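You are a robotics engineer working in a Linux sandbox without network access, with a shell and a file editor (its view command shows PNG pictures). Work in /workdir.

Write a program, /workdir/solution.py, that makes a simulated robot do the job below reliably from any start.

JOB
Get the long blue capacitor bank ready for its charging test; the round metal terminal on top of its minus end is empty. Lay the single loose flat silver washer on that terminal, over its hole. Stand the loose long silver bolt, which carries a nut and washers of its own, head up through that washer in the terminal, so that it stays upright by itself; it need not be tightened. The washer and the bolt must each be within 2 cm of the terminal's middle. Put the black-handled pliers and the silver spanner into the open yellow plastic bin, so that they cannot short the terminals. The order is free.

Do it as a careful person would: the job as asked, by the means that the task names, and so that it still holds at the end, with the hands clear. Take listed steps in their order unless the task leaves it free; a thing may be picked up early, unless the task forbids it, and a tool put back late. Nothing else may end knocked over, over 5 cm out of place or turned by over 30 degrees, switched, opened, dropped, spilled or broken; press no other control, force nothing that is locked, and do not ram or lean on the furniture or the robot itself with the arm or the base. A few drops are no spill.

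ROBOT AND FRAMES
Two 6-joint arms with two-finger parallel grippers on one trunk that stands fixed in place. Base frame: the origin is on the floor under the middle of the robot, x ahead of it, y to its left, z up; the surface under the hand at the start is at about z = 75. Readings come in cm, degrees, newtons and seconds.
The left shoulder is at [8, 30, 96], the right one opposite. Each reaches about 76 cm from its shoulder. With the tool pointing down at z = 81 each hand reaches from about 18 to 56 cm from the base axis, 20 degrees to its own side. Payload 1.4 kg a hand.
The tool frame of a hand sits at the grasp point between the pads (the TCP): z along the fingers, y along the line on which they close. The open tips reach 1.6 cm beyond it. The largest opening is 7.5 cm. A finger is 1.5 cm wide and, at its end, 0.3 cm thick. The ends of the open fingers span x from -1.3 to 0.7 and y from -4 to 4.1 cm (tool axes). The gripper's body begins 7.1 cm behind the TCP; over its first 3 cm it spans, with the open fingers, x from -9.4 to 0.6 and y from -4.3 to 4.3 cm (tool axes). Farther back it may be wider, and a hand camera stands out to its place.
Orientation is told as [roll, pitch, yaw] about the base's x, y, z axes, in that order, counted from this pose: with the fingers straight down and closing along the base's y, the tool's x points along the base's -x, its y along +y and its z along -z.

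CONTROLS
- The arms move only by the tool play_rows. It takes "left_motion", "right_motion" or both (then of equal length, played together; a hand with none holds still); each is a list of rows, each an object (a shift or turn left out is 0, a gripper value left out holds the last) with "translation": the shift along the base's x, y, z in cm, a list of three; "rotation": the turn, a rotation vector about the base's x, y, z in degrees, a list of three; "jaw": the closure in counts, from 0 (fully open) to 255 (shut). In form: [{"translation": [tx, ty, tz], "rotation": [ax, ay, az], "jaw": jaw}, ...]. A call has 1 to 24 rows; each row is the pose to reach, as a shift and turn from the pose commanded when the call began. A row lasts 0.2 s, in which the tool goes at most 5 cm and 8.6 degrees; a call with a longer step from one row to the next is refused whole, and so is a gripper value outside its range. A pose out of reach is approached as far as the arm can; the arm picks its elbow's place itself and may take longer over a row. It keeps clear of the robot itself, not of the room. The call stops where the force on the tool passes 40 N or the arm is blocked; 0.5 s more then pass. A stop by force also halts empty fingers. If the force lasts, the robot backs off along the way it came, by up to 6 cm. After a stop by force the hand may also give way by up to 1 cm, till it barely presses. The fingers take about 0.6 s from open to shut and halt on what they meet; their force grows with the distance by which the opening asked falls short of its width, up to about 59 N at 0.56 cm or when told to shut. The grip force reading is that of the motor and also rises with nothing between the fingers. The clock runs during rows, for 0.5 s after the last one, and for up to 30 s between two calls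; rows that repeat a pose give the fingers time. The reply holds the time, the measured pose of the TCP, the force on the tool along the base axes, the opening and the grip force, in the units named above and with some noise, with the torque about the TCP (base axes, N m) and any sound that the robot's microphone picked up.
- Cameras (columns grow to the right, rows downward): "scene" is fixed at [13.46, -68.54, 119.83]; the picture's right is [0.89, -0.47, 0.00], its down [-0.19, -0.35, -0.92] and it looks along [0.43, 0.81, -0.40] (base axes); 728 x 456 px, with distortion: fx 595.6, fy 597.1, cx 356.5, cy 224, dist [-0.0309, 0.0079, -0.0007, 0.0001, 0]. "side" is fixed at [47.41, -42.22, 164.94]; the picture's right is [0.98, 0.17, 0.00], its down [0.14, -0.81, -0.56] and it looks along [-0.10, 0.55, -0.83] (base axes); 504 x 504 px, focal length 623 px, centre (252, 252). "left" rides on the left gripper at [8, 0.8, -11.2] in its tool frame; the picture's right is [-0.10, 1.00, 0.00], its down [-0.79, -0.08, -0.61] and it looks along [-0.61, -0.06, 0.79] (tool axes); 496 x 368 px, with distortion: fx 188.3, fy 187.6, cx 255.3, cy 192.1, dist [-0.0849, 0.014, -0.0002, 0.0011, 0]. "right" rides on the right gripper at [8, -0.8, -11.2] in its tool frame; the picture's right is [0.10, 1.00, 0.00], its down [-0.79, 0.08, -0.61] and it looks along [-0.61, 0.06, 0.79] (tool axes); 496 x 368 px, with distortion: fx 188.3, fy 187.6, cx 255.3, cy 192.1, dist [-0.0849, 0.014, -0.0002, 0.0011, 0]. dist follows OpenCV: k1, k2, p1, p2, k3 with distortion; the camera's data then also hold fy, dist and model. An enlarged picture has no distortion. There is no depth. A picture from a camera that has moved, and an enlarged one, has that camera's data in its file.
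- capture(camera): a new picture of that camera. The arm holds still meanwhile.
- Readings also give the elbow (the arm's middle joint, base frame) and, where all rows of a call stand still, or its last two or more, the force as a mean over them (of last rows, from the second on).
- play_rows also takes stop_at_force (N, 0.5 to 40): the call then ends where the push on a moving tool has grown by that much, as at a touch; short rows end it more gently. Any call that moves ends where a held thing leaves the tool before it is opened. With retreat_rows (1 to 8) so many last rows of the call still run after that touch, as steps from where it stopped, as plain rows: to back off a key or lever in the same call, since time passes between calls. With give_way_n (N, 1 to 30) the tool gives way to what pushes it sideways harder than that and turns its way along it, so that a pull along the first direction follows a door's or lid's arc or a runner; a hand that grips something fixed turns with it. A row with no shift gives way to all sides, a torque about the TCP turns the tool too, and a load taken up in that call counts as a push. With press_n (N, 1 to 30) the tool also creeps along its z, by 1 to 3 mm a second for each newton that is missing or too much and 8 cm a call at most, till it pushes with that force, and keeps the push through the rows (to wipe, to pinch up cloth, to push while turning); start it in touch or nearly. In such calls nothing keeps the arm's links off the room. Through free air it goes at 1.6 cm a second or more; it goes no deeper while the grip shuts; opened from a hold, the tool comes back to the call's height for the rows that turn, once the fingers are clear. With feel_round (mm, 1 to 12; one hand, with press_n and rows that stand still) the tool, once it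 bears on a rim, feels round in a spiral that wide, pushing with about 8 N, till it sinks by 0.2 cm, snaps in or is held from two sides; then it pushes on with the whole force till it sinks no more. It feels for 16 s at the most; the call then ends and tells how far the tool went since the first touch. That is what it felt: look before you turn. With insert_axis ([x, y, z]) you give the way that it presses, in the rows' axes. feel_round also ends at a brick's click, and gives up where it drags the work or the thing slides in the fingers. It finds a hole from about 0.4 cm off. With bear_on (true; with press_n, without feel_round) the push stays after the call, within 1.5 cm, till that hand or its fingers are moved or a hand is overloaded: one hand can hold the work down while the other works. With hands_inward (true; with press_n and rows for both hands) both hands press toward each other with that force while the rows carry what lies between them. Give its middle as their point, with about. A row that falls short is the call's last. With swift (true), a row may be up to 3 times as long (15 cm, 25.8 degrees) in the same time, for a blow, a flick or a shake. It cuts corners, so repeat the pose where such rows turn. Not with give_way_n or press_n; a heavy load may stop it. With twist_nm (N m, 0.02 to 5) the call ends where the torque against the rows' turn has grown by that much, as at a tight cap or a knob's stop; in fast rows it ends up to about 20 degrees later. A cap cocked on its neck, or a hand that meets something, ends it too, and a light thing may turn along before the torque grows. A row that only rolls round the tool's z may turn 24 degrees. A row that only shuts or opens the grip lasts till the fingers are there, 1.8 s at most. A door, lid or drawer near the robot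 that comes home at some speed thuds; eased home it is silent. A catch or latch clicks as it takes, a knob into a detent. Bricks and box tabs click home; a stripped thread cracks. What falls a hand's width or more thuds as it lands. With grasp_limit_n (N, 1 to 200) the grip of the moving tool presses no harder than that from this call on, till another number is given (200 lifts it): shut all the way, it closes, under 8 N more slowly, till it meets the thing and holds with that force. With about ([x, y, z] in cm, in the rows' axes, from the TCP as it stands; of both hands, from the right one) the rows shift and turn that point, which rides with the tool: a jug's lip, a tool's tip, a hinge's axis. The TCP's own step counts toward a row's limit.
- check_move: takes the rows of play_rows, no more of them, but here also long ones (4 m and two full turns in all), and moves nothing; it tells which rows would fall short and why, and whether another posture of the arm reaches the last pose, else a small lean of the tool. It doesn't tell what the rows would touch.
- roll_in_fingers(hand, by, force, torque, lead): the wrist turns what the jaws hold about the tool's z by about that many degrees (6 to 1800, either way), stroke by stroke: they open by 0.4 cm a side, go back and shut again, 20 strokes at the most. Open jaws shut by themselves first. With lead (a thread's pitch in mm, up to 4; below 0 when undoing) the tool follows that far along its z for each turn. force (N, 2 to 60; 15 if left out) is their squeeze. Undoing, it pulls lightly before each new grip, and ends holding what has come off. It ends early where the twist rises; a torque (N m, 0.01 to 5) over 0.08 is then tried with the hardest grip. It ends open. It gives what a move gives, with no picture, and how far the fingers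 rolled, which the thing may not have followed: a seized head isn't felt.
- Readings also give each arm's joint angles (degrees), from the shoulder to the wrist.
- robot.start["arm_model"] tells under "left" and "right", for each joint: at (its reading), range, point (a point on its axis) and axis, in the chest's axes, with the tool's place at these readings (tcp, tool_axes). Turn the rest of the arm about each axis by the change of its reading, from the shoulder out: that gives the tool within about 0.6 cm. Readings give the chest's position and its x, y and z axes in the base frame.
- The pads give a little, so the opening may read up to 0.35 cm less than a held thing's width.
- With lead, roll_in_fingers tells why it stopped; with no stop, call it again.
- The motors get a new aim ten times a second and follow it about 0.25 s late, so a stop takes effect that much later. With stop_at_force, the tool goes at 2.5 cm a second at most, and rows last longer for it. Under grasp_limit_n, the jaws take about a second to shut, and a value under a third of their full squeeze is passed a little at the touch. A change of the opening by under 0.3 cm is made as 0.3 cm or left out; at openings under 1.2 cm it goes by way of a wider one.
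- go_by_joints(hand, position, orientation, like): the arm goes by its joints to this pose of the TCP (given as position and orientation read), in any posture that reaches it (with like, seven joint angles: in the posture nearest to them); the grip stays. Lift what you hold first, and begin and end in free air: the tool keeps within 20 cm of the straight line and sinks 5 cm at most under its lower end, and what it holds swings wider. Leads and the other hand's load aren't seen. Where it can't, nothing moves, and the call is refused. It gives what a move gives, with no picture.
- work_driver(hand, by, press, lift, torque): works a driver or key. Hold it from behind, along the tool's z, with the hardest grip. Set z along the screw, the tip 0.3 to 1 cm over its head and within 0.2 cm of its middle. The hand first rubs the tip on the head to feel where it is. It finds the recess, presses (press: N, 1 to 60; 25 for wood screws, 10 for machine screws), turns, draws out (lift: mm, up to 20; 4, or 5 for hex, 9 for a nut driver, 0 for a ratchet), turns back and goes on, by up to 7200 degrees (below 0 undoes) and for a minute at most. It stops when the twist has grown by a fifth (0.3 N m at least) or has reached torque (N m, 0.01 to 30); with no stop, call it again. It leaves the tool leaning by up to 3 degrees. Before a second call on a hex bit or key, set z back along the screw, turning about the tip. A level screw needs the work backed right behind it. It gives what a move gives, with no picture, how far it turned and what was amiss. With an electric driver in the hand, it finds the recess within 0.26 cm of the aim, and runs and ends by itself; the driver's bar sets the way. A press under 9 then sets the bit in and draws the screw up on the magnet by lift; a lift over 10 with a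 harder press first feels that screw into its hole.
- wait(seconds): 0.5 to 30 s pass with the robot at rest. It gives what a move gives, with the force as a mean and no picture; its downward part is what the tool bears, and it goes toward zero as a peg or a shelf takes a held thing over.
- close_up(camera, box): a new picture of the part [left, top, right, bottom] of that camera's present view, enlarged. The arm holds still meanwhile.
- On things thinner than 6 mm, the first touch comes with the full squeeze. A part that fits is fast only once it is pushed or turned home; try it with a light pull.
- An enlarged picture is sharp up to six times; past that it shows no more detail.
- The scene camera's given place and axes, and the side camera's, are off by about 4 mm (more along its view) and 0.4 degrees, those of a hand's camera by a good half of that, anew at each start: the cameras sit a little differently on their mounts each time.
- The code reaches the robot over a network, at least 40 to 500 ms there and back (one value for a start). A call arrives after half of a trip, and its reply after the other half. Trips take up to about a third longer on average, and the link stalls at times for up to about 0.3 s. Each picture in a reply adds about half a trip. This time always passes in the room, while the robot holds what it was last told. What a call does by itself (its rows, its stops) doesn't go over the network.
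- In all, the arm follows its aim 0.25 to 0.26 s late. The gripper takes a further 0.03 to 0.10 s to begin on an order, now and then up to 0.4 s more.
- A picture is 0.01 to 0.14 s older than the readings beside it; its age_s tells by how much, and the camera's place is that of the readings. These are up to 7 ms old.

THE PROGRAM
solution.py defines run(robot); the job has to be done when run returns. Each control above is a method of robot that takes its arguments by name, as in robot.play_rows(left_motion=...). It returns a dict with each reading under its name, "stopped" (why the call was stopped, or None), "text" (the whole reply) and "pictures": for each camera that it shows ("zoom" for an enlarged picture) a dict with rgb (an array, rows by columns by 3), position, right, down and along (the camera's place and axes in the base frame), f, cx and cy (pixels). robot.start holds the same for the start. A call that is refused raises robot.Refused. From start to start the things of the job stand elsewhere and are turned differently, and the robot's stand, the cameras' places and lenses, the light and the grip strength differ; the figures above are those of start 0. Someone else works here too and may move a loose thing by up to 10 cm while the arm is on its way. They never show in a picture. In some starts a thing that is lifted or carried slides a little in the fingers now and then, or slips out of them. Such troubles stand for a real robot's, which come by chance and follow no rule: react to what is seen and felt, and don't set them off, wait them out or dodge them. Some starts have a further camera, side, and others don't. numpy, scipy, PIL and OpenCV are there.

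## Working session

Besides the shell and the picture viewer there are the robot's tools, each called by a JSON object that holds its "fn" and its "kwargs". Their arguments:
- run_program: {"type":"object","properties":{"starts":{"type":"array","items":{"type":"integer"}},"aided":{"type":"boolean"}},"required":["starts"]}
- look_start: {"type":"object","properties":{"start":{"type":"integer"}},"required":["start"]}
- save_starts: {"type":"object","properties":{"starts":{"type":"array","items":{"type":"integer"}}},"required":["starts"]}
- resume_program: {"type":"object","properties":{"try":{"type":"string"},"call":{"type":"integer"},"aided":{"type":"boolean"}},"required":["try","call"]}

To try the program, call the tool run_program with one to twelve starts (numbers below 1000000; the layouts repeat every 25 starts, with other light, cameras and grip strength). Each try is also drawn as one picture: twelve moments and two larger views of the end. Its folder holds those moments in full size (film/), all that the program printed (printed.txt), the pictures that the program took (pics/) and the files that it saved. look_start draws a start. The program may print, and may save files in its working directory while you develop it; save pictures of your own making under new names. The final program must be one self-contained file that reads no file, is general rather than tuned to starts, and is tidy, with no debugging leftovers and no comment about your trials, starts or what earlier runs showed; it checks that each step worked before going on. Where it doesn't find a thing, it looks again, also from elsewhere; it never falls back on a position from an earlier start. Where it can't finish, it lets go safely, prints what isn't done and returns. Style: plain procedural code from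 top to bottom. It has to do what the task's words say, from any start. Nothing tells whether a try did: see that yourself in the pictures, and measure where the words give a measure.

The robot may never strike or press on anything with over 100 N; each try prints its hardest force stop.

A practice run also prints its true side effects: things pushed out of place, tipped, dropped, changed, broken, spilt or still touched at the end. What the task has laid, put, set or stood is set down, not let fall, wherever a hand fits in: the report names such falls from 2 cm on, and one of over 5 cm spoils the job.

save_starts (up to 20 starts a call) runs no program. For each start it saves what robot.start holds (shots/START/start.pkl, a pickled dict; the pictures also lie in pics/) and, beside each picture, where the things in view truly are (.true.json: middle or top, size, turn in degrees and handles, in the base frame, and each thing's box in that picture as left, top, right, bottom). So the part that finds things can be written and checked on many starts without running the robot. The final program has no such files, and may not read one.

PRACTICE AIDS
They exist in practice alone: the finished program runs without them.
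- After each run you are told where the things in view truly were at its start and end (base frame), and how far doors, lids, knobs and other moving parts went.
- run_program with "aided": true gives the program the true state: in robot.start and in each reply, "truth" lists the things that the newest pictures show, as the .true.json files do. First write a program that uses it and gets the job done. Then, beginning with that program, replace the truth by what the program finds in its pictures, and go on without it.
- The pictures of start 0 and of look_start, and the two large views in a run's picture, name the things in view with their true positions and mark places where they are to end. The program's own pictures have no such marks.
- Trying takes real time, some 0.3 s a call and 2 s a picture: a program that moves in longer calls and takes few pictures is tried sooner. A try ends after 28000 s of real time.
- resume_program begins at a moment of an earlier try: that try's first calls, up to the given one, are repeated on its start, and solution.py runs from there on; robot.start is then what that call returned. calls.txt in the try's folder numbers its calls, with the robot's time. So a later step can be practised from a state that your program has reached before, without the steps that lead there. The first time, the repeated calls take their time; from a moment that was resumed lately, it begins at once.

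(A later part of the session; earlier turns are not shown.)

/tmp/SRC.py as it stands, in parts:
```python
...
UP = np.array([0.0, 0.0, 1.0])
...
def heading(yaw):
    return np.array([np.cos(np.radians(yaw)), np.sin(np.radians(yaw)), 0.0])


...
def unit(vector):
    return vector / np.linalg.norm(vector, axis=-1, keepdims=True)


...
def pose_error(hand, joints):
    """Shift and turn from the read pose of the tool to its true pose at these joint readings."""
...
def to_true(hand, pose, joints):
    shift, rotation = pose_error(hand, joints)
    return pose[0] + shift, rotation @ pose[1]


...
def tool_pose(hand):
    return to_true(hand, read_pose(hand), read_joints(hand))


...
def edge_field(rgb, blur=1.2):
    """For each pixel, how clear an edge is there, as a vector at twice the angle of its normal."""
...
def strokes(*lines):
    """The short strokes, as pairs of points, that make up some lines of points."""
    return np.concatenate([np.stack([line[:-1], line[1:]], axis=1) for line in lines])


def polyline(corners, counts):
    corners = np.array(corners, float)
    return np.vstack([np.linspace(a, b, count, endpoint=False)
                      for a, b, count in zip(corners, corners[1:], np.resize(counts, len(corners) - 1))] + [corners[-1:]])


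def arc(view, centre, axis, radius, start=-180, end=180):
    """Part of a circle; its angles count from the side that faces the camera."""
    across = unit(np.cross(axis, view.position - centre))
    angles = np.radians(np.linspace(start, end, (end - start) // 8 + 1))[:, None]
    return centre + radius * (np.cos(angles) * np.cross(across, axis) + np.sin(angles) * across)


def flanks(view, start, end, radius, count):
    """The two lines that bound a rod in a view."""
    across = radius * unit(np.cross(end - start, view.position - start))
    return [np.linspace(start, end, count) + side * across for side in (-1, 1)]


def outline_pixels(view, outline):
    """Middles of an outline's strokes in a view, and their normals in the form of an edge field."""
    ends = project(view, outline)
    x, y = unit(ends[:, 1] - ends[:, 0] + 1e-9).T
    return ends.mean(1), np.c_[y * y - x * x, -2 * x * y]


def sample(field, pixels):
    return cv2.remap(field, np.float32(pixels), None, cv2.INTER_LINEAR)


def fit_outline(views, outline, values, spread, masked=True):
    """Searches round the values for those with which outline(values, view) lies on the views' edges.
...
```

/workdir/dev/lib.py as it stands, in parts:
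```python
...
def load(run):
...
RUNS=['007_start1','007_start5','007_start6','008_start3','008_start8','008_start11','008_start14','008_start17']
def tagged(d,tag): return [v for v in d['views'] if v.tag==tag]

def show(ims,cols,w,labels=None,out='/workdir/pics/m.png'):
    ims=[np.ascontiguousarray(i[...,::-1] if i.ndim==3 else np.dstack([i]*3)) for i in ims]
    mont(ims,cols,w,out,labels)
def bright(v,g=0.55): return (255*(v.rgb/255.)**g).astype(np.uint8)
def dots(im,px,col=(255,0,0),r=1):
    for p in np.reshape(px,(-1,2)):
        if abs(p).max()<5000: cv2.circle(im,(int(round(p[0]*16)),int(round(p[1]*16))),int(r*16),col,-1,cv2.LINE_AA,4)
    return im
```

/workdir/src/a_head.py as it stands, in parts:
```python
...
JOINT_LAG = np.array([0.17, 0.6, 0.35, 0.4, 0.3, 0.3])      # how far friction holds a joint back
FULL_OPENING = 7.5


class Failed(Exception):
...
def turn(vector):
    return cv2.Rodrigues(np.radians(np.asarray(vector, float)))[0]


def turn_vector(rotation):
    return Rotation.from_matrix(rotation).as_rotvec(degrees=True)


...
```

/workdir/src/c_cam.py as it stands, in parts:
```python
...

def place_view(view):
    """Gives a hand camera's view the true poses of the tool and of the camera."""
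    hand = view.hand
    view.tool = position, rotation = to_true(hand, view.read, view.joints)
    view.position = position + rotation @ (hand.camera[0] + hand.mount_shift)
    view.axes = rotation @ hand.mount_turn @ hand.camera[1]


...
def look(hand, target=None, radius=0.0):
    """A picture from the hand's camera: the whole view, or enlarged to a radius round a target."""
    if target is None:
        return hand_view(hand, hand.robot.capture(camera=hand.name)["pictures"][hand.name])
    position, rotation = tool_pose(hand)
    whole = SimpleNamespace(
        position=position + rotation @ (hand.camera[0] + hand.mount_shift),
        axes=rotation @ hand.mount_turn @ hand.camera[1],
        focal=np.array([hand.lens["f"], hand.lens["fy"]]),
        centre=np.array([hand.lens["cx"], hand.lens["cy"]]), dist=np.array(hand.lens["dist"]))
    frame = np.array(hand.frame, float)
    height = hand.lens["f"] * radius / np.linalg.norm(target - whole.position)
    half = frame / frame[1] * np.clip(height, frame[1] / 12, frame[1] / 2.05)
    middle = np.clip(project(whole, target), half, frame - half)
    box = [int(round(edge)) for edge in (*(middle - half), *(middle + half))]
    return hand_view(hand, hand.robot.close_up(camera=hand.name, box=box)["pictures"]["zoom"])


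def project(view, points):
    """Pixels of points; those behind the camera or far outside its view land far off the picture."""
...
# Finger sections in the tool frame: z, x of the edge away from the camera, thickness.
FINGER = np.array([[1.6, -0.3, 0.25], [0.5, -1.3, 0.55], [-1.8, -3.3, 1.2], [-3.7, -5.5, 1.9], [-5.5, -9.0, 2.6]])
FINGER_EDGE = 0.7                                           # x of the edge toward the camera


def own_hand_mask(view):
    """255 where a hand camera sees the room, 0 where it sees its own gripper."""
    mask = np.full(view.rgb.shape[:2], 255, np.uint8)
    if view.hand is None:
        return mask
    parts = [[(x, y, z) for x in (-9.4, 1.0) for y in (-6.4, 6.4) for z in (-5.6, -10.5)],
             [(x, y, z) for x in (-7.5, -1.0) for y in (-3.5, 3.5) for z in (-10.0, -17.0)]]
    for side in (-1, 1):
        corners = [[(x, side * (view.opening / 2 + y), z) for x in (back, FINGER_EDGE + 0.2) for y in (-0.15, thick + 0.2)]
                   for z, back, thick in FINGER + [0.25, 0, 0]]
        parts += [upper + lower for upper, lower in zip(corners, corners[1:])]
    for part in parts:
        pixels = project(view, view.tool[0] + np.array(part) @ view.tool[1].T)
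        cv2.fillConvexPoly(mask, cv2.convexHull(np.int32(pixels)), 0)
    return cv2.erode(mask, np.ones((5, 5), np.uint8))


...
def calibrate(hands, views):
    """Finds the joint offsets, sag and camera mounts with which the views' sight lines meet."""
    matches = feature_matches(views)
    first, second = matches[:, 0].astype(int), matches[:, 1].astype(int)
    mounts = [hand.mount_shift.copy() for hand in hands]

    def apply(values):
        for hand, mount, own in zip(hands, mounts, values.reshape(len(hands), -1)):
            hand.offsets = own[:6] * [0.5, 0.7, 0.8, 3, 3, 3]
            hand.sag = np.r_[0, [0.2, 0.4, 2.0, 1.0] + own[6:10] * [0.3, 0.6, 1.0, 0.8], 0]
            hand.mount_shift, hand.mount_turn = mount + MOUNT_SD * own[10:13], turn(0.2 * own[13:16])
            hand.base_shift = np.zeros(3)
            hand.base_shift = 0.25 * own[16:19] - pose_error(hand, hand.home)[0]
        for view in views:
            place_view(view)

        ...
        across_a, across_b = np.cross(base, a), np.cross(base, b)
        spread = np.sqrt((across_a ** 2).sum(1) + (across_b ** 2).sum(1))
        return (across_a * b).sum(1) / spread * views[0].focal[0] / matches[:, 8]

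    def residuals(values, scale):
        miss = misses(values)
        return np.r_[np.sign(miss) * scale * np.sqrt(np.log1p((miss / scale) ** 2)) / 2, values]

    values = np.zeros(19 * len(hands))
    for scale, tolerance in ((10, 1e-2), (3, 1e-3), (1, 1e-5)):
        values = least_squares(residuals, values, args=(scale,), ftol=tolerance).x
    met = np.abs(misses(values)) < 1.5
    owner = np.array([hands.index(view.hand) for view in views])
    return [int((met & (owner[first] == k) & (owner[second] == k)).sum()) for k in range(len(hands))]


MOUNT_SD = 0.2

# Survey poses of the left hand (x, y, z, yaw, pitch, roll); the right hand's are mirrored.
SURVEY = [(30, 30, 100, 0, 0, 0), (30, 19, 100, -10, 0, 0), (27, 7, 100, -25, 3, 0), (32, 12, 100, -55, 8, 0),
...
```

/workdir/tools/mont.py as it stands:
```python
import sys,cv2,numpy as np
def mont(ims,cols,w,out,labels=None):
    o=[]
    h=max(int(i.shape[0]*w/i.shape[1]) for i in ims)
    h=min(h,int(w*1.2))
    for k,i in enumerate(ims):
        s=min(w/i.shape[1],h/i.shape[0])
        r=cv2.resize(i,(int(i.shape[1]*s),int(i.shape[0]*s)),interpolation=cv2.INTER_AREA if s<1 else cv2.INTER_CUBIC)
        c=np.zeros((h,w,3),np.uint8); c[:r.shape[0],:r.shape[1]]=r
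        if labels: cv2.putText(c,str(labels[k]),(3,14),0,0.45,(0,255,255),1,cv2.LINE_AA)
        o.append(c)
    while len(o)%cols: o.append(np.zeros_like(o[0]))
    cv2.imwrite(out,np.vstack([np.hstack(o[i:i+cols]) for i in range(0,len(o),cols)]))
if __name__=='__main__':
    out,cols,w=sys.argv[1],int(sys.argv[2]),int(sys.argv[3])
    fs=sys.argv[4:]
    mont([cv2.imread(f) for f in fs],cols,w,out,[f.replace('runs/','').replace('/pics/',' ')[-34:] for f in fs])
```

```bash
cd /workdir; python3 - <<'EOF'
s=open('src/a_head.py').read()
s=s.replace("FULL_OPENING = 7.5\n","""FULL_OPENING = 7.5
TIP = np.array([0.48, 0.0, 1.6])                            # the fingertips' corner toward the camera, tool frame
""")
open('src/a_head.py','w').write(s)
s=open('src/c_cam.py').read()
s=s.replace('''def place_view(view):
    """Gives a hand camera's view the true poses of the tool and of the camera."""
    hand = view.hand
    view.tool = position, rotation = to_true(hand, view.read, view.joints)
    view.position = position + rotation @ (hand.camera[0] + hand.mount_shift)
    view.axes = rotation @ hand.mount_turn @ hand.camera[1]
''','''def camera_pose(hand, tool):
    mount = TIP + hand.mount_turn @ (hand.camera[0] + hand.mount_shift - TIP)
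    return tool[0] + tool[1] @ mount, tool[1] @ hand.mount_turn @ hand.camera[1]


def place_view(view):
    """Gives a hand camera's view the true poses of the tool and of the camera."""
    view.tool = to_true(view.hand, view.read, view.joints)
    view.position, view.axes = camera_pose(view.hand, view.tool)
''')
s=s.replace('''    position, rotation = tool_pose(hand)
    whole = SimpleNamespace(
        position=position + rotation @ (hand.camera[0] + hand.mount_shift),
        axes=rotation @ hand.mount_turn @ hand.camera[1],
        focal=''','''    position, axes = camera_pose(hand, tool_pose(hand))
    whole = SimpleNamespace(
        position=position, axes=axes, focal=''')
s=s.replace('''FINGER = np.array([[1.6, -0.3, 0.25], [0.5, -1.3, 0.55], [-1.8, -3.3, 1.2], [-3.7, -5.5, 1.9], [-5.5, -9.0, 2.6]])
FINGER_EDGE = 0.7                                           # x of the edge toward the camera
''','''FINGER = np.array([[1.6, -0.62, 0.3], [0.2, -1.8, 0.55], [-1.8, -3.6, 1.2], [-3.7, -5.8, 1.9], [-5.5, -9.2, 2.6]])
''')
s=s.replace('''    parts = [[(x, y, z) for x in (-9.4, 1.0) for y in (-6.4, 6.4) for z in (-5.6, -10.5)],
             [(x, y, z) for x in (-7.5, -1.0) for y in (-3.5, 3.5) for z in (-10.0, -17.0)]]
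    for side in (-1, 1):
        corners = [[(x, side * (view.opening / 2 + y), z) for x in (back, FINGER_EDGE + 0.2) for y in (-0.15, thick + 0.2)]
                   for z, back, thick in FINGER + [0.25, 0, 0]]
''','''    parts = [[(x, y, z) for x in (-9.4, 0.6) for y in (-6.0, 6.0) for z in (-6.3, -10.5)],
             [(x, y, z) for x in (-7.5, -1.0) for y in (-3.5, 3.5) for z in (-10.0, -17.0)]]
    for side in (-1, 1):
        corners = [[(x, side * (view.opening / 2 + y), z) for x in (back, TIP[0] + 0.04) for y in (-0.04, thick + 0.05)]
                   for z, back, thick in FINGER + [0.04, 0, 0]]
''')
s=s.replace('''    mounts = [hand.mount_shift.copy() for hand in hands]
''','')
s=s.replace('''        for hand, mount, own in zip(hands, mounts, values.reshape(len(hands), -1)):''','''        for hand, own in zip(hands, values.reshape(len(hands), -1)):''')
s=s.replace('''            hand.mount_shift, hand.mount_turn = mount + MOUNT_SD * own[10:13], turn(0.2 * own[13:16])
''','''            hand.mount_turn = turn(0.2 * own[10:13])
''')
s=s.replace("own[16:19]","own[13:16]").replace("np.zeros(19 * len(hands))","np.zeros(16 * len(hands))").replace("MOUNT_SD = 0.2\n\n","")
open('src/c_cam.py','w').write(s)
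open('src/e_things.py','w').write('''# ---------------------------------------------------------------- things

def fingertip_outline(shift, view):
    lines = [polyline([(0.47, 0.31, 1.45), (0.48, 0.53, 0.2)], 16), polyline([(0.48, 0.12, 1.6), (0.48, 0.23, 1.6)], 6),
             polyline([(0.2, 0.01, 1.58), (-0.62, 0.01, 1.6), (-1.38, 0.0, 0.7)], 8)]
    lines = [(line + [0, view.opening / 2, 0]) * [1, side, 1] for line in lines for side in (-1, 1)]
    return view.tool[0] + (strokes(*lines) - shift) @ view.tool[1].T


''')
EOF
cat > dev/recal.py <<'EOF'
exec(open('/workdir/dev/lib.py').read())
import time
for r in RUNS:
    d=load(r);t=time.time()
    for n,h in d['hands'].items():
        h.mount_shift=np.zeros(3);h.mount_turn=np.eye(3)
        vs=[v for v in tagged(d,'tips') if v.hand.name==n][:1]
        for v in vs: place_view(v)
        h.mount_shift,q=fit_outline(vs,fingertip_outline,[0,0,0],[.25]*3,False)
    for v in d['views']:
        if v.hand: place_view(v)
    hs=[d['hands']['left'],d['hands']['right']]
    print(r,calibrate(hs,tagged(d,'survey')),round(time.time()-t))
    for v in d['views']:
        if v.hand: place_view(v)
    for h in hs:print('  ',h.offsets,h.sag,h.mount_shift,turn_vector(h.mount_turn),h.base_shift+pose_error(h,h.home)[0]-h.base_shift)
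    pickle.dump(d,open(f'/tmp/{r}.pkl','wb'))
EOF
echo "def cal(r): return pickle.load(open(f'/tmp/{r}.pkl','rb'))" >> dev/lib.py
python3 dev/recal.py
```

```text
007_start1 [711, 554] 3
   [-0.67 -0.76  0.05  2.55 -1.9  -2.43] [0.   0.49 0.85 2.26 1.7  0.  ] [ 0.45 -0.05 -0.65] [-0.14 -0.05 -0.01] [0.08 0.06 0.05]
   [-0.33  0.15  0.07 -0.77 -2.29  1.68] [0.   0.43 0.61 2.05 1.41 0.  ] [ 0.02 -0.23  0.12] [ 0.13 -0.03  0.02] [-0.08 -0.06 -0.05]
007_start5 [454, 348] 3
   [-0.21 -0.64 -0.   -1.57  2.29 -4.16] [0.   0.31 0.56 1.94 1.44 0.  ] [-0.42 -0.13  0.25] [-0.17  0.2  -0.04] [0.02 0.04 0.14]
   [-0.1   0.32  0.24 -0.71 -0.84  1.23] [0.   0.29 0.75 2.48 1.32 0.  ] [-0.09 -0.14 -0.15] [ 0.06 -0.18  0.04] [-0.02 -0.04 -0.14]
007_start6 [820, 685] 4
   [-0.07 -0.55 -0.46 -0.25  0.79  1.32] [0.   0.5  0.61 2.28 1.69 0.  ] [ 0.04 -0.15 -0.09] [0.26 0.09 0.01] [-0.01 -0.06  0.09]
   [-0.14  0.05  0.12 -1.91 -1.11  0.83] [0.   0.39 0.61 1.87 1.44 0.  ] [-0.07 -0.06  0.03] [-0.02  0.01 -0.01] [ 0.01  0.06 -0.09]
008_start3 [735, 710] 4
   [-0.54 -0.11  0.08 -5.59 -1.23  0.46] [0.   0.64 0.25 1.26 1.58 0.  ] [0.1  0.14 0.16] [0.26 0.04 0.04] [0.   0.02 0.02]
   [-0.51  0.24  0.02  1.93 -0.94 -2.22] [0.   0.43 0.9  2.4  1.79 0.  ] [-0.2   0.22  0.32] [-0.04 -0.19 -0.06] [-0.   -0.02 -0.02]
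008_start8 [800, 442] 4
   [ 0.06 -0.5   0.06 -2.24  1.44 -1.82] [0.   0.36 0.62 1.75 1.63 0.  ] [0.02 0.12 0.15] [-0.17  0.17 -0.04] [-0.03  0.01  0.01]
   [-0.08  0.03  0.38 -0.89  0.27 -0.57] [0.   0.32 0.76 2.06 1.42 0.  ] [ 0.05 -0.1   0.08] [ 0.02 -0.1   0.  ] [ 0.03 -0.01 -0.01]
008_start11 [710, 643] 5
   [-0.55 -0.43  0.25  3.08 -2.95  3.59] [0.   0.4  0.91 2.81 1.45 0.  ] [ 0.12  0.13 -0.04] [-0.1  -0.1  -0.06] [0.09 0.04 0.15]
   [-0.15 -0.09 -0.19  2.29  0.33 -1.88] [0.   0.4  0.76 2.55 1.59 0.  ] [0.04 0.08 0.01] [ 0.09 -0.01 -0.  ] [-0.09 -0.04 -0.15]
008_start14 [695, 597] 4
   [-0.06 -0.56  0.29  1.38  0.49 -0.55] [0.   0.35 0.82 2.11 1.61 0.  ] [-0.28  0.03 -0.03] [-0.29  0.05 -0.08] [-0.1   0.09  0.09]
   [-0.42 -0.01  0.65 -1.01 -1.88 -0.47] [0.   0.3  0.82 2.03 1.6  0.  ] [ 0.19  0.25 -0.18] [ 0.19 -0.09  0.09] [ 0.1  -0.09 -0.09]
008_start17 [634, 562] 4
   [-0.54 -0.47 -0.27  1.06 -1.09  0.89] [0.   0.28 0.62 2.18 1.53 0.  ] [-0.05 -0.11  0.32] [-0.03 -0.06 -0.  ] [-0.02  0.12 -0.  ]
   [-0.55 -0.11  0.47  2.9  -1.07  1.56] [0.   0.38 0.99 2.66 1.61 0.  ] [-0.02 -0.04 -0.05] [0.02 0.01 0.  ] [ 0.02 -0.12  0.  ]
```

```bash
cd /workdir; sed -i 's/\[0.2, 0.4, 2.0, 1.0\] + own\[6:10\] \* \[0.3, 0.6, 1.0, 0.8\]/[0.42, 0.78, 2.3, 1.6] + own[6:10] * [0.15, 0.3, 0.5, 0.4]/' src/c_cam.py; python3 dev/recal.py | grep start
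cat > /tmp/a.py <<'EOF'
exec(open('/workdir/dev/lib.py').read())
np.set_printoptions(precision=3)
def washer(x,v):
    c=x[:3];R,r,t=x[3:6]
    return strokes(arc(v,c,UP,R),arc(v,c,UP,r),arc(v,c-t*UP,UP,R,-56,56),arc(v,c-t*UP,UP,r,140,220))
def term(x,v):
    c=x[:3];R,r,t=x[3:6]
    return strokes(arc(v,c,UP,R),arc(v,c,UP,r),arc(v,c-t*UP,UP,R,-56,56))
ims=[]
for r in RUNS:
    d=cal(r);W=np.array(d['T']['washer']['centre']);W[2]=75.25
    vs=tagged(d,'washer')
    x,q=fit_outline(vs,lambda x,v:washer(np.r_[x,1.2,.63,.22],v),W,[.3,.3,.3])
    x,q=fit_outline(vs,washer,np.r_[x,1.2,.63,.22],[.05,.05,.05,.03,.03,.04])
    print(r,'washer',x[:3]-W,x[3:],round(q,2),end=' ')
    if r in RUNS[3:6]:ims+=[dots(bright(v),project(v,washer(x,v).mean(1)),r=.7)[84:284,128:368] for v in vs[1:]]
    vs=tagged(d,'term');T=W+[-7.2,8.2,0];T[2]=89.3
    x,q=fit_outline(vs,lambda x,v:term(np.r_[x,1.08,.42,.25],v),T,[.3,.3,.3])
    x,q=fit_outline(vs,term,np.r_[x,1.08,.42,.25],[.05,.05,.05,.03,.03,.1])
    print('term',x[:3]-T,x[3:],round(q,2))
    if r in RUNS[3:6]:ims+=[dots(bright(v),project(v,term(x,v).mean(1)),r=.7)[84:284,128:368] for v in vs]
show(ims,4,450)
EOF
python3 /tmp/a.py
```

```text
007_start1 [712, 555] 4
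007_start5 [457, 347] 3
007_start6 [821, 684] 4
008_start3 [731, 711] 4
008_start8 [799, 441] 4
008_start11 [710, 646] 4
008_start14 [698, 594] 4
008_start17 [635, 562] 3
007_start1 washer [-0.451  0.371  0.697] [1.116 0.586 0.328] 0.49 term [ 0.259  0.548 -0.117] [1.042 0.404 0.133] 0.77
007_start5 washer [-0.471  0.49   0.476] [1.176 0.593 0.102] 0.38 term [-0.374  0.426  0.399] [0.997 0.395 0.018] 0.66
007_start6 washer [-0.591  0.238  0.427] [1.138 0.626 0.011] 0.47 term [-0.224  0.42   0.291] [1.01  0.397 0.058] 0.64
008_start3 washer [ 0.607 -0.019 -0.22 ] [1.193 0.614 0.33 ] 0.34 term [ 0.302  0.227 -0.216] [1.059 0.405 0.128] 0.61
008_start8 washer [-0.43   0.149  0.506] [1.124 0.585 0.227] 0.47 term [ 0.538  0.035 -0.653] [ 1.077  0.421 -0.005] 0.52
008_start11 washer [-0.438  0.442  0.027] [1.139 0.61  0.189] 0.38 term [ 0.253  0.456 -0.32 ] [1.051 0.41  0.139] 0.75
008_start14 washer [-0.131  0.418 -0.041] [1.161 0.597 0.208] 0.42 term [ 0.356  0.293 -0.296] [1.07  0.415 0.128] 0.66
008_start17 washer [-0.365  0.382  0.577] [1.125 0.591 0.233] 0.49 term [ 0.165  0.534 -0.123] [1.045 0.41  0.133] 0.61
```

View /workdir/pics/m.png

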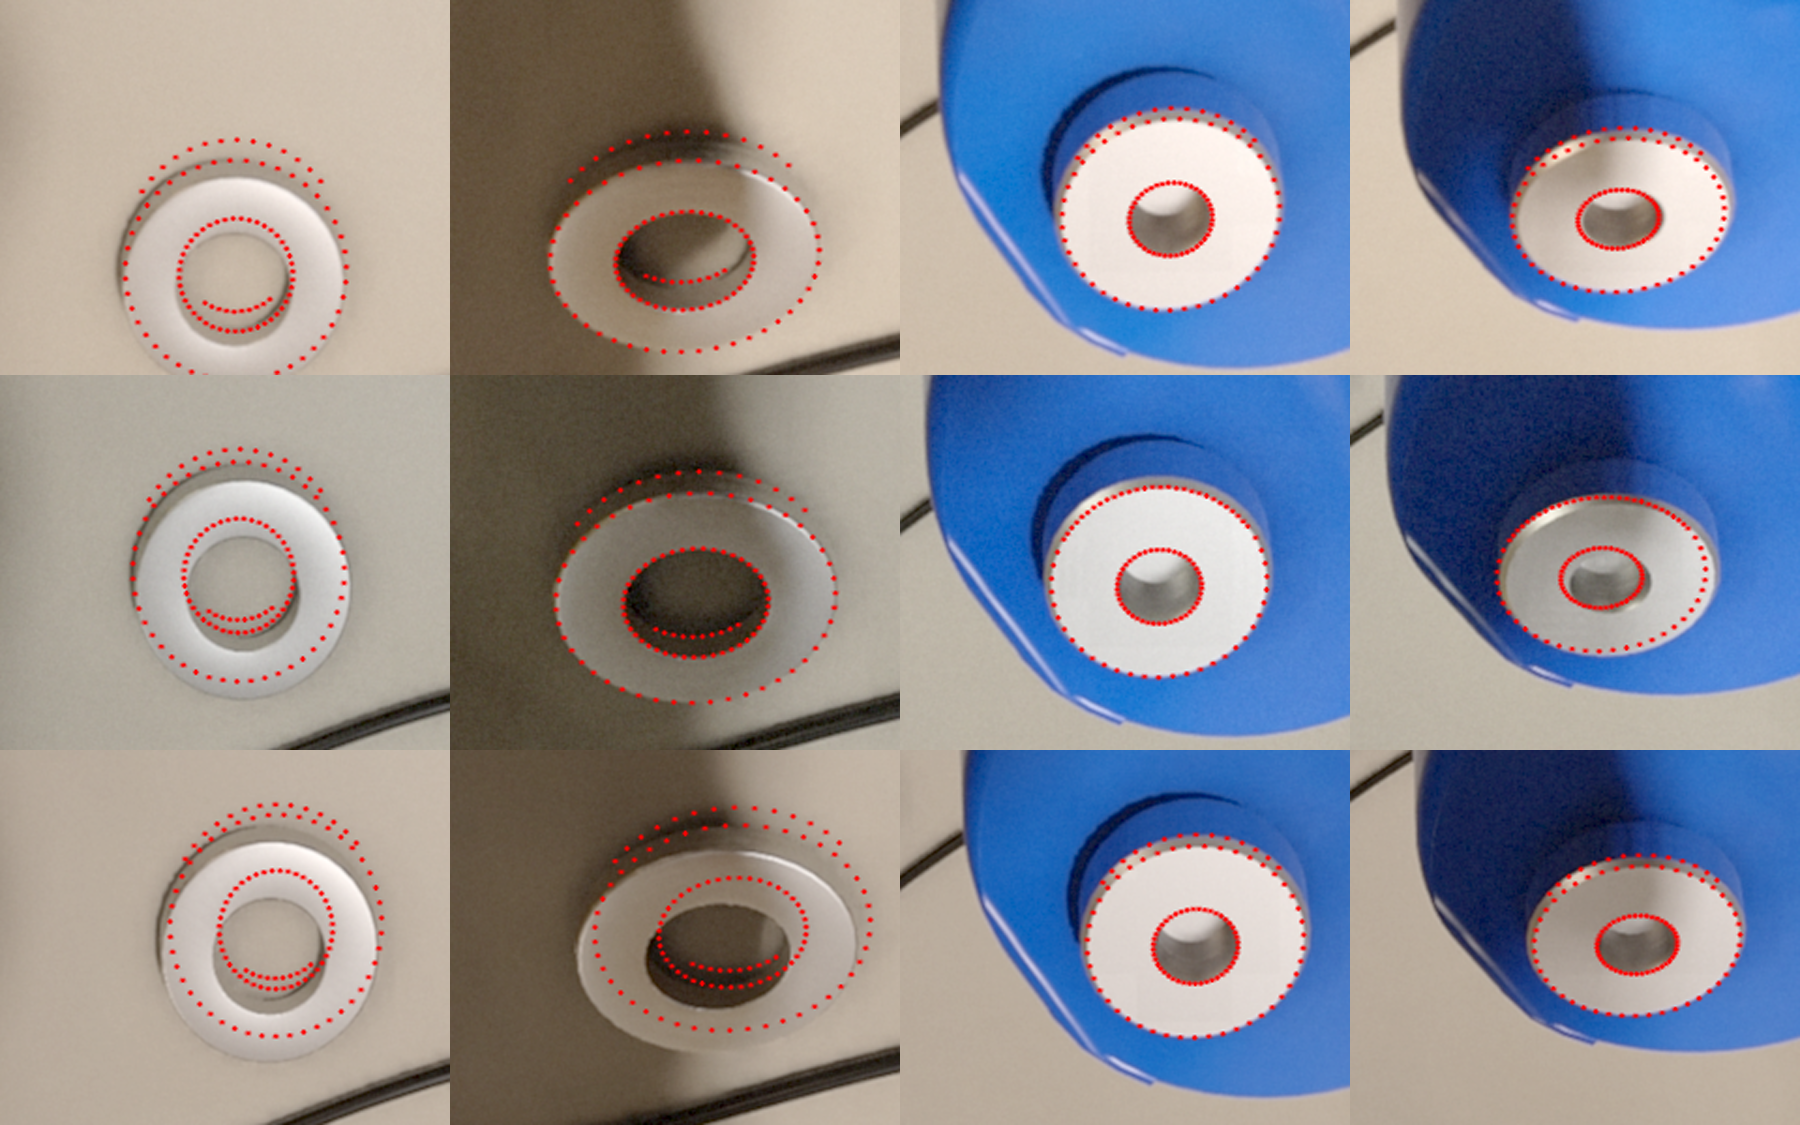

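```bash
cd /workdir; cat > /tmp/a.py <<'EOF'
exec(open('/workdir/dev/lib.py').read())
np.set_printoptions(precision=2)
def washer(x,v):
    c=x[:3];R,r,t=x[3:6];ax=unit(UP+np.r_[x[6:8],0])
    return strokes(arc(v,c,ax,R),arc(v,c,ax,r),arc(v,c-t*ax,ax,R,-56,56),arc(v,c-t*ax,ax,r,140,220))
def term(x,v):
    c=x[:3];R,r,t=x[3:6];ax=unit(UP+np.r_[x[6:8],0])
    return strokes(arc(v,c,ax,R),arc(v,c,ax,r))
ims=[];S={'washer':[],'term':[]}
for r in RUNS:
    d=cal(r);W=np.array(d['T']['washer']['centre']);W[2]=75.25;T=W+[-7.2,8.2,0];T[2]=89.3
    print(r,end=' ')
    d['obs']=[]
    for tag,f,C,sh in(('washer',washer,W,[1.2,.63,.25]),('term',term,T,[1.05,.41,.13])):
        for v in tagged(d,tag):
            x,q=fit_outline([v],lambda x,v:f(np.r_[x,C[2],sh,0,0],v),C[:2],[.4,.4])
            x,q=fit_outline([v],lambda x,v:f(np.r_[x[:3],sh,0,0],v),np.r_[x,C[2]],[.1,.1,.1])
            A=v.axes
            c=x.copy()
            los=unit(c-v.position);a=unit(np.cross(los,UP));b=np.cross(los,a);B=np.array([a,b,los])
            y,q=fit_outline([v],lambda y,v:f(np.r_[c+y[:3]@B,sh[0],y[3:]],v),[0,0,0,sh[1],sh[2],0,0],[.02,.02,.3,.015,.03,.01,.01])
            x=np.r_[c+y[:3]@B,sh[0],y[3:]]
            print(x[:3]-C,'%.2f'%q,end=' ');S[tag].append(x[3:]);d['obs'].append((v,tag,x))
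            if r in RUNS[3:6] and len(d['obs'])>1:ims+=[dots(bright(v),project(v,f(x,v).mean(1)),r=.7)[104:304,128:368]]
    print()
    pickle.dump(d,open(f'/tmp/{r}.pkl','wb'))
np.set_printoptions(precision=3)
for k in S:print(k,np.median(S[k],0),np.std(S[k],0))
show(ims,4,350)
EOF
python3 /tmp/a.py
```

```text
007_start1 [ 0.48  0.25 -1.  ] 0.71 [ 0.56  0.44 -0.68] 0.73 [ 0.33  0.37 -0.04] 0.64 [ 0.29  0.54 -0.15] 0.80 [ 0.32  0.53 -0.17] 0.78 
007_start5 [ 0.34  0.18 -0.98] 0.71 [ 0.09  0.5  -0.35] 0.49 [ 0.39  0.33 -0.18] 0.72 [ 0.13  0.28 -0.22] 0.81 [ 0.2   0.24 -0.17] 0.75 
007_start6 [ 0.12  0.22 -0.97] 0.72 [ 0.04  0.35 -0.48] 0.49 [ 0.31  0.16 -0.19] 0.71 [ 0.1   0.33 -0.09] 0.81 [ 0.22  0.28 -0.14] 0.76 
008_start3 [ 0.77  0.9  -0.29] 0.06 [ 0.98 -0.07 -0.58] 0.70 [ 0.58 -0.02 -0.2 ] 0.64 [ 0.19  0.25 -0.09] 0.79 [ 0.2   0.31 -0.09] 0.76 
008_start8 [ 0.36 -0.06 -0.96] 0.70 [ 0.38  0.14 -0.57] 0.76 [ 0.32  0.12 -0.25] 0.70 [ 0.16  0.15 -0.19] 0.74 [ 0.25  0.22 -0.26] 0.67 
008_start11 [ 0.21  0.16 -1.01] 0.71 [ 0.25  0.44 -1.12] 0.49 [ 0.13  0.29 -0.28] 0.71 [ 0.14  0.49 -0.19] 0.79 [ 0.14  0.48 -0.21] 0.74 
008_start14 [ 0.44  0.13 -0.98] 0.72 [ 0.42  0.33 -0.62] 0.78 [ 0.28  0.31 -0.22] 0.76 [ 0.13  0.35 -0.02] 0.81 [ 0.15  0.39 -0.08] 0.73 
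008_start17 [ 0.49  0.2  -0.97] 0.72 [ 0.41  0.49 -0.83] 0.47 [ 0.35  0.38 -0.13] 0.73 [ 0.22  0.51 -0.19] 0.81 [ 0.26  0.54 -0.2 ] 0.76 
washer [ 1.2    0.649  0.323  0.02  -0.   ] [0.    0.022 0.044 0.017 0.01 ]
term [1.05  0.411 0.153 0.013 0.004] [0.    0.004 0.048 0.004 0.004]
```

```bash
cd /workdir; cat > /tmp/a.py <<'EOF'
exec(open('/workdir/dev/lib.py').read())
np.set_printoptions(precision=2)
for sw,st in((.972,.99),):
  for r in RUNS:
    d=cal(r);W=np.array(d['T']['washer']['centre']);W[2]=75.25;T=W+[-7.2,8.2,0];T[2]=89.3
    print(r,end=' ')
    for v,tag,x in d['obs']:
        s,C=(sw,W) if tag=='washer' else (st,T)
        print(v.position+(x[:3]-v.position)*s-C,end=' ')
    print()
for v,tag,x in d['obs']:print(tag,v.joints,x[:3]-v.position)
print(np.array([v.joints for v in tagged(d,'survey')[:10]]))
EOF
python3 /tmp/a.py
```

```text
007_start1 [-0.01  0.27 -0.1 ] [ 0.19  0.44 -0.07] [-0.03  0.38  0.3 ] [0.15 0.58 0.  ] [ 0.19  0.57 -0.05] 
007_start5 [-0.11  0.2  -0.1 ] [-0.24  0.49  0.25] [0.06 0.33 0.16] [ 0.01  0.32 -0.07] [ 0.08  0.28 -0.05] 
007_start6 [-0.33  0.24 -0.08] [-0.3   0.35  0.12] [-0.04  0.17  0.15] [-0.03  0.37  0.07] [ 0.1   0.32 -0.02] 
008_start3 [0.28 0.91 0.51] [ 0.6  -0.05 -0.01] [ 0.23 -0.    0.13] [0.06 0.28 0.07] [0.08 0.34 0.02] 
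008_start8 [-0.09 -0.02 -0.08] [0.03 0.16 0.03] [-0.02  0.13  0.1 ] [ 0.03  0.19 -0.04] [ 0.13  0.26 -0.13] 
008_start11 [-0.25  0.19 -0.12] [-0.1   0.45 -0.5 ] [-0.22  0.3   0.06] [ 0.01  0.53 -0.03] [ 0.02  0.52 -0.1 ] 
008_start14 [-0.02  0.16 -0.09] [ 0.08  0.34 -0.01] [-0.05  0.32  0.13] [-0.    0.39  0.13] [0.02 0.43 0.04] 
008_start17 [ 0.04  0.21 -0.08] [ 0.08  0.49 -0.23] [0.02 0.38 0.19] [ 0.09  0.54 -0.04] [ 0.14  0.58 -0.08] 
washer [ 33.   43.9  40.8  72.1 104.2  28.8] [ 16.1   -0.59 -31.44]
washer [ 30.9  50.6  52.   53.6 103.6  27.2] [ 12.05   0.14 -21.32]
washer [ 30.7  54.2  65.8  36.  103.6  27.3] [ 11.86  -0.03 -11.72]
term [25.4 12.  90.5 42.  96.9  7.4] [ 12.66  -3.51 -15.24]
term [25.  16.2 93.5 39.  95.9  7.4] [ 12.21  -3.38 -11.89]
[[ -0.4   2.1  97.8  79.8  89.9  -0.5]
 [ 22.2   6.8  92.8  80.   90.   12.2]
 [ 45.3  14.8  82.1  80.1  90.7  20.1]
 [ 36.1  12.7  85.4  75.1  87.8 -18.5]
 [ 24.8   8.9  88.2  68.8  98.2  -5.8]
 [ 18.2   5.2 101.6  38.   91.9   2. ]
 [ 30.3  21.2  71.7  59.6  88.9  13.5]
 [ 33.8  21.2  73.6  75.7 101.3  50.6]
 [ 27.9   8.   91.3  78.4  97.9  72.3]
 [ 21.7 -14.9 116.5  67.1  98.   33.2]]
```

```bash
cd /workdir; cat > /tmp/a.py <<'EOF'
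exec(open('/workdir/dev/lib.py').read())
np.set_printoptions(precision=2)
#          R1   h1  t1  rs  R2  h2   af  h3
M=np.array([1.25,.92,.18,.38,.88,6.05,.65,6.72])
def bolt(x,M,v):
    R1,h1,t1,rs,R2,h2,af,h3=M
    ax=unit(UP+np.r_[x[3:5],0]);f=x[:3]
    e=unit(np.cross(heading(x[5]),ax));g=np.cross(ax,e)
    a=np.radians(np.arange(7)*60)[:,None]
    hexa=f+h3*ax+af/.866*(np.cos(a)*e+np.sin(a)*g)
    return strokes(arc(v,f+h1*ax,ax,R1,-136,136),arc(v,f+(h1-t1)*ax,ax,R1,-48,48),*flanks(v,f+2.4*ax,f+4.8*ax,rs,12),arc(v,f+h2*ax,ax,R2,-96,96),polyline(hexa,4))
G=[]
for r in RUNS:
    d=cal(r);B=np.array(d['T']['minus terminal bolt']['centre']);B[2]=75
    for v in tagged(d,'bolt')[1:]:
        v.B=B;G.append(v)
        x,q=fit_outline([v],lambda x,v:bolt(np.r_[x,75,0,0,0],M,v),B[:2],[.4,.4]);v.x=np.r_[x,75,0,0,0]
for it in range(3):
    for v in G:
        x,q=fit_outline([v],lambda x,v:bolt(np.r_[x[:3],0,0,x[3]],M,v),v.x[[0,1,2,5]],[.1,.1,.1,12]);v.x=np.r_[x[:3],0,0,x[3]];v.q=q
    for idx in([0,1,2],[3,4,5],[6,7]):
        def f(x,v):
            m=M.copy();m[idx]=x;return bolt(v.x,m,v)
        M[idx],q=fit_outline(G,f,M[idx],[.04]*len(idx))
    print(M.round(3),q)
for a,b in zip(G[::2],G[1::2]):print(a.x[:3]-a.B,round(a.x[5]),round(a.q,2),b.x[:3]-a.B,round(b.x[5]),round(b.q,2))
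show([dots(cv2.resize(bright(v,.6),None,fx=2,fy=2,interpolation=cv2.INTER_CUBIC),2*project(v,bolt(v.x,M,v).mean(1))+.5,r=1.2)[:,330:690] for v in G[4:10]],6,300)
EOF
sed -i 's/h=min(h,int(w\*1.2))/h=min(h,int(w*2.2))/' tools/mont.py; python3 /tmp/a.py
```

```text
[1.3  0.84 0.26 0.38 0.88 6.05 0.65 6.72] 0.4053601792506982
[1.31 0.85 0.26 0.38 0.9  6.07 0.5  6.65] 0.5058422335784725
[1.31 0.85 0.26 0.38 0.91 6.08 0.5  6.65] 0.5324942577046868
[-0.26  0.31  0.5 ] -95 0.56 [-0.21  0.3   0.41] 25 0.6
[-0.52  0.24  0.85] -105 0.59 [-0.41  0.12  0.46] 22 0.65
[-0.42  0.18  0.75] -38 0.51 [ 0.39 -0.5  -0.31] 13 0.32
[ 1.86 -0.9  -0.6 ] -4 0.31 [ 0.44 -0.51 -0.34] 12 0.29
[-0.42  0.18  0.8 ] -36 0.58 [-0.22  0.08  0.38] 25 0.61
[-0.33  0.32  0.53] -39 0.52 [-0.33  0.31  0.42] 21 0.57
[-0.32  0.25  0.62] -36 0.59 [-0.32  0.25  0.48] 26 0.64
[-0.19  0.32  0.35] -98 0.56 [-0.16  0.27  0.27] 25 0.59
```

View /workdir/pics/m.png

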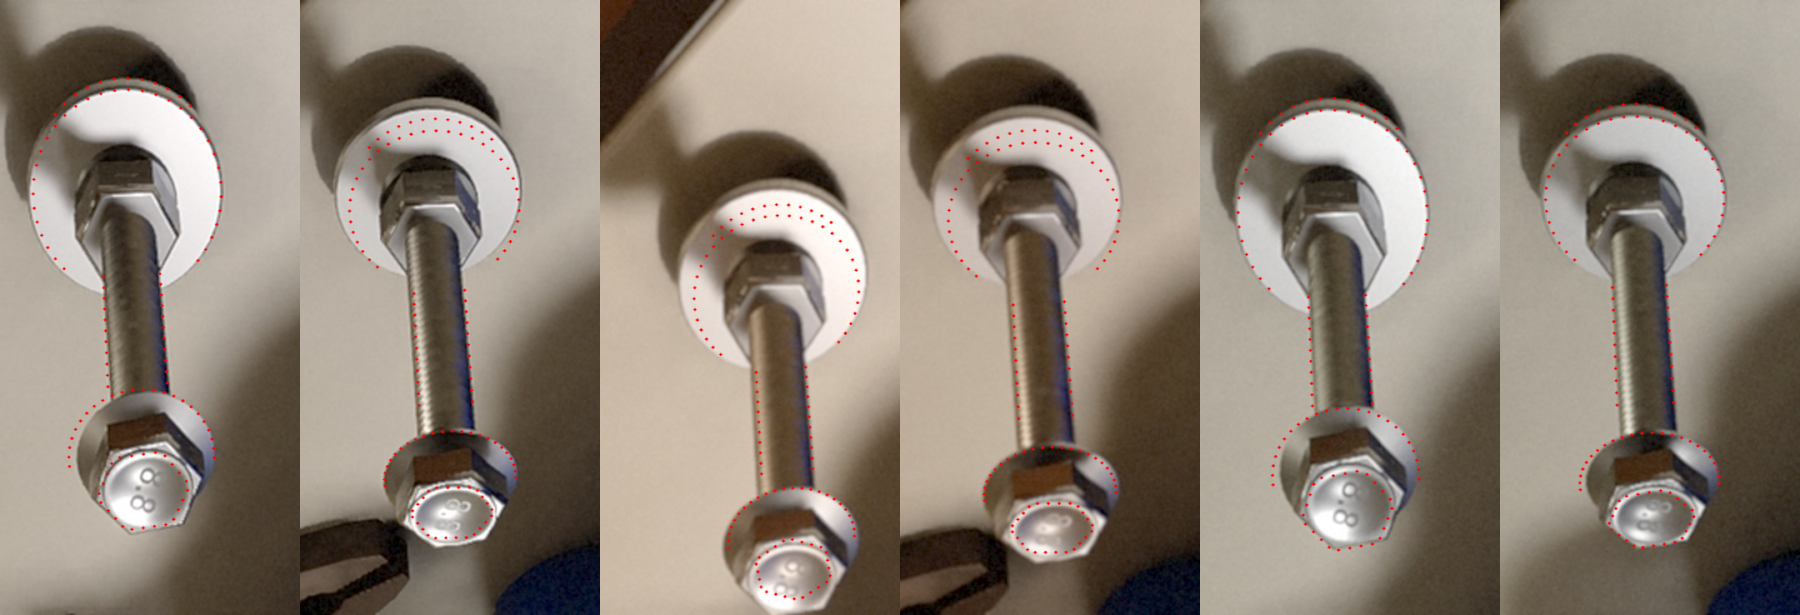

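```bash
cd /workdir; cat > /tmp/a.py <<'EOF'
exec(open('/workdir/dev/lib.py').read())
np.set_printoptions(precision=2)
def scan(vs,xy,hs,rs,a0,a1):
    F=[edge_field(v.rgb,1.0) for v in vs];S=np.zeros((len(hs),len(rs)))
    for v,f in zip(vs,F):
        for i,h in enumerate(hs):
            for j,r in enumerate(rs):
                p,n=outline_pixels(v,strokes(arc(v,np.r_[xy[id(v)],h+v.z0],UP,r,a0,a1)));S[i,j]+=(sample(f,p[None])[0]*n).sum(1).mean()/len(vs)
    return S
G=[];xy={}
for r in RUNS:
    d=cal(r);B=np.array(d['T']['minus terminal bolt']['centre']);B[2]=75.9
    vs=tagged(d,'bolt')
    x,q=fit_outline(vs,lambda x,v:strokes(arc(v,x[:3],UP,x[3],-136,136)),np.r_[B,1.37],[.3,.3,.2,.03])
    print(r,x-np.r_[B,0],round(q,2),end=' | ')
    for v in vs[1:]:
        y,q=fit_outline([v],lambda y,v:strokes(arc(v,y,UP,1.35,-136,136)),x[:3],[.1,.1,.1]);print(y-B,round(q,2),end=' ')
        xy[id(v)]=y[:2];v.z0=y[2]-.9;G.append(v)
    print()
from scipy.ndimage import maximum_filter
for hs,rs,a in((np.arange(.5,1.1,.02),np.arange(1.2,1.5,.01),(-80,80)),(np.arange(5.6,7.3,.03),np.arange(.4,1.05,.015),(-96,96)),(np.arange(6.2,7.3,.03),np.arange(.4,.8,.015),(-180,180))):
    S=scan(G[1::2],xy,hs,rs,*a);pk=np.argwhere((S==maximum_filter(S,5))&(S>.25))
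    print([(round(float(hs[i]),2),round(float(rs[j]),3),round(float(S[i,j]),2)) for i,j in pk])
EOF
python3 /tmp/a.py
```

```text
007_start1 [-0.08  0.12  0.07  1.35] 0.69 | [-0.11  0.13  0.09] 0.78 [-0.03  0.1   0.01] 0.78 
007_start5 [-0.34  0.06  0.31  1.33] 0.7 | [-0.21 -0.06  0.02] 0.81 [-0.18 -0.12 -0.04] 0.82 
007_start6 [-0.41  0.12  0.64  1.32] 0.57 | [-0.23 -0.04  0.21] 0.79 [-0.2  -0.06  0.28] 0.63 
008_start3 [ 0.38 -0.06  0.24  1.39] 0.2 | [0.13 0.14 0.7 ] 0.56 [0.4  0.26 0.5 ] 0.26 
008_start8 [-0.2  -0.04  0.22  1.35] 0.65 | [-0.18 -0.07  0.13] 0.77 [-0.05 -0.11  0.  ] 0.72 
008_start11 [-0.18  0.13  0.09  1.35] 0.71 | [-0.23  0.17  0.21] 0.8 [-0.19  0.13  0.09] 0.78 
008_start14 [-0.13  0.05  0.08  1.35] 0.75 | [-0.17  0.09  0.2 ] 0.79 [-0.14  0.06  0.1 ] 0.77 
008_start17 [-0.09  0.18  0.06  1.35] 0.71 | [-0.07  0.17 -0.  ] 0.8 [-0.03  0.12 -0.04] 0.79 
[(0.6, 1.31, 0.45), (0.64, 1.34, 0.45), (0.72, 1.39, 0.47), (0.92, 1.36, 0.67)]
[(6.11, 0.805, 0.29), (6.59, 0.49, 0.26), (6.68, 0.58, 0.28), (6.71, 0.4, 0.31), (6.8, 0.535, 0.32)]
[(6.68, 0.58, 0.28), (6.8, 0.535, 0.35), (6.86, 0.46, 0.27)]
```

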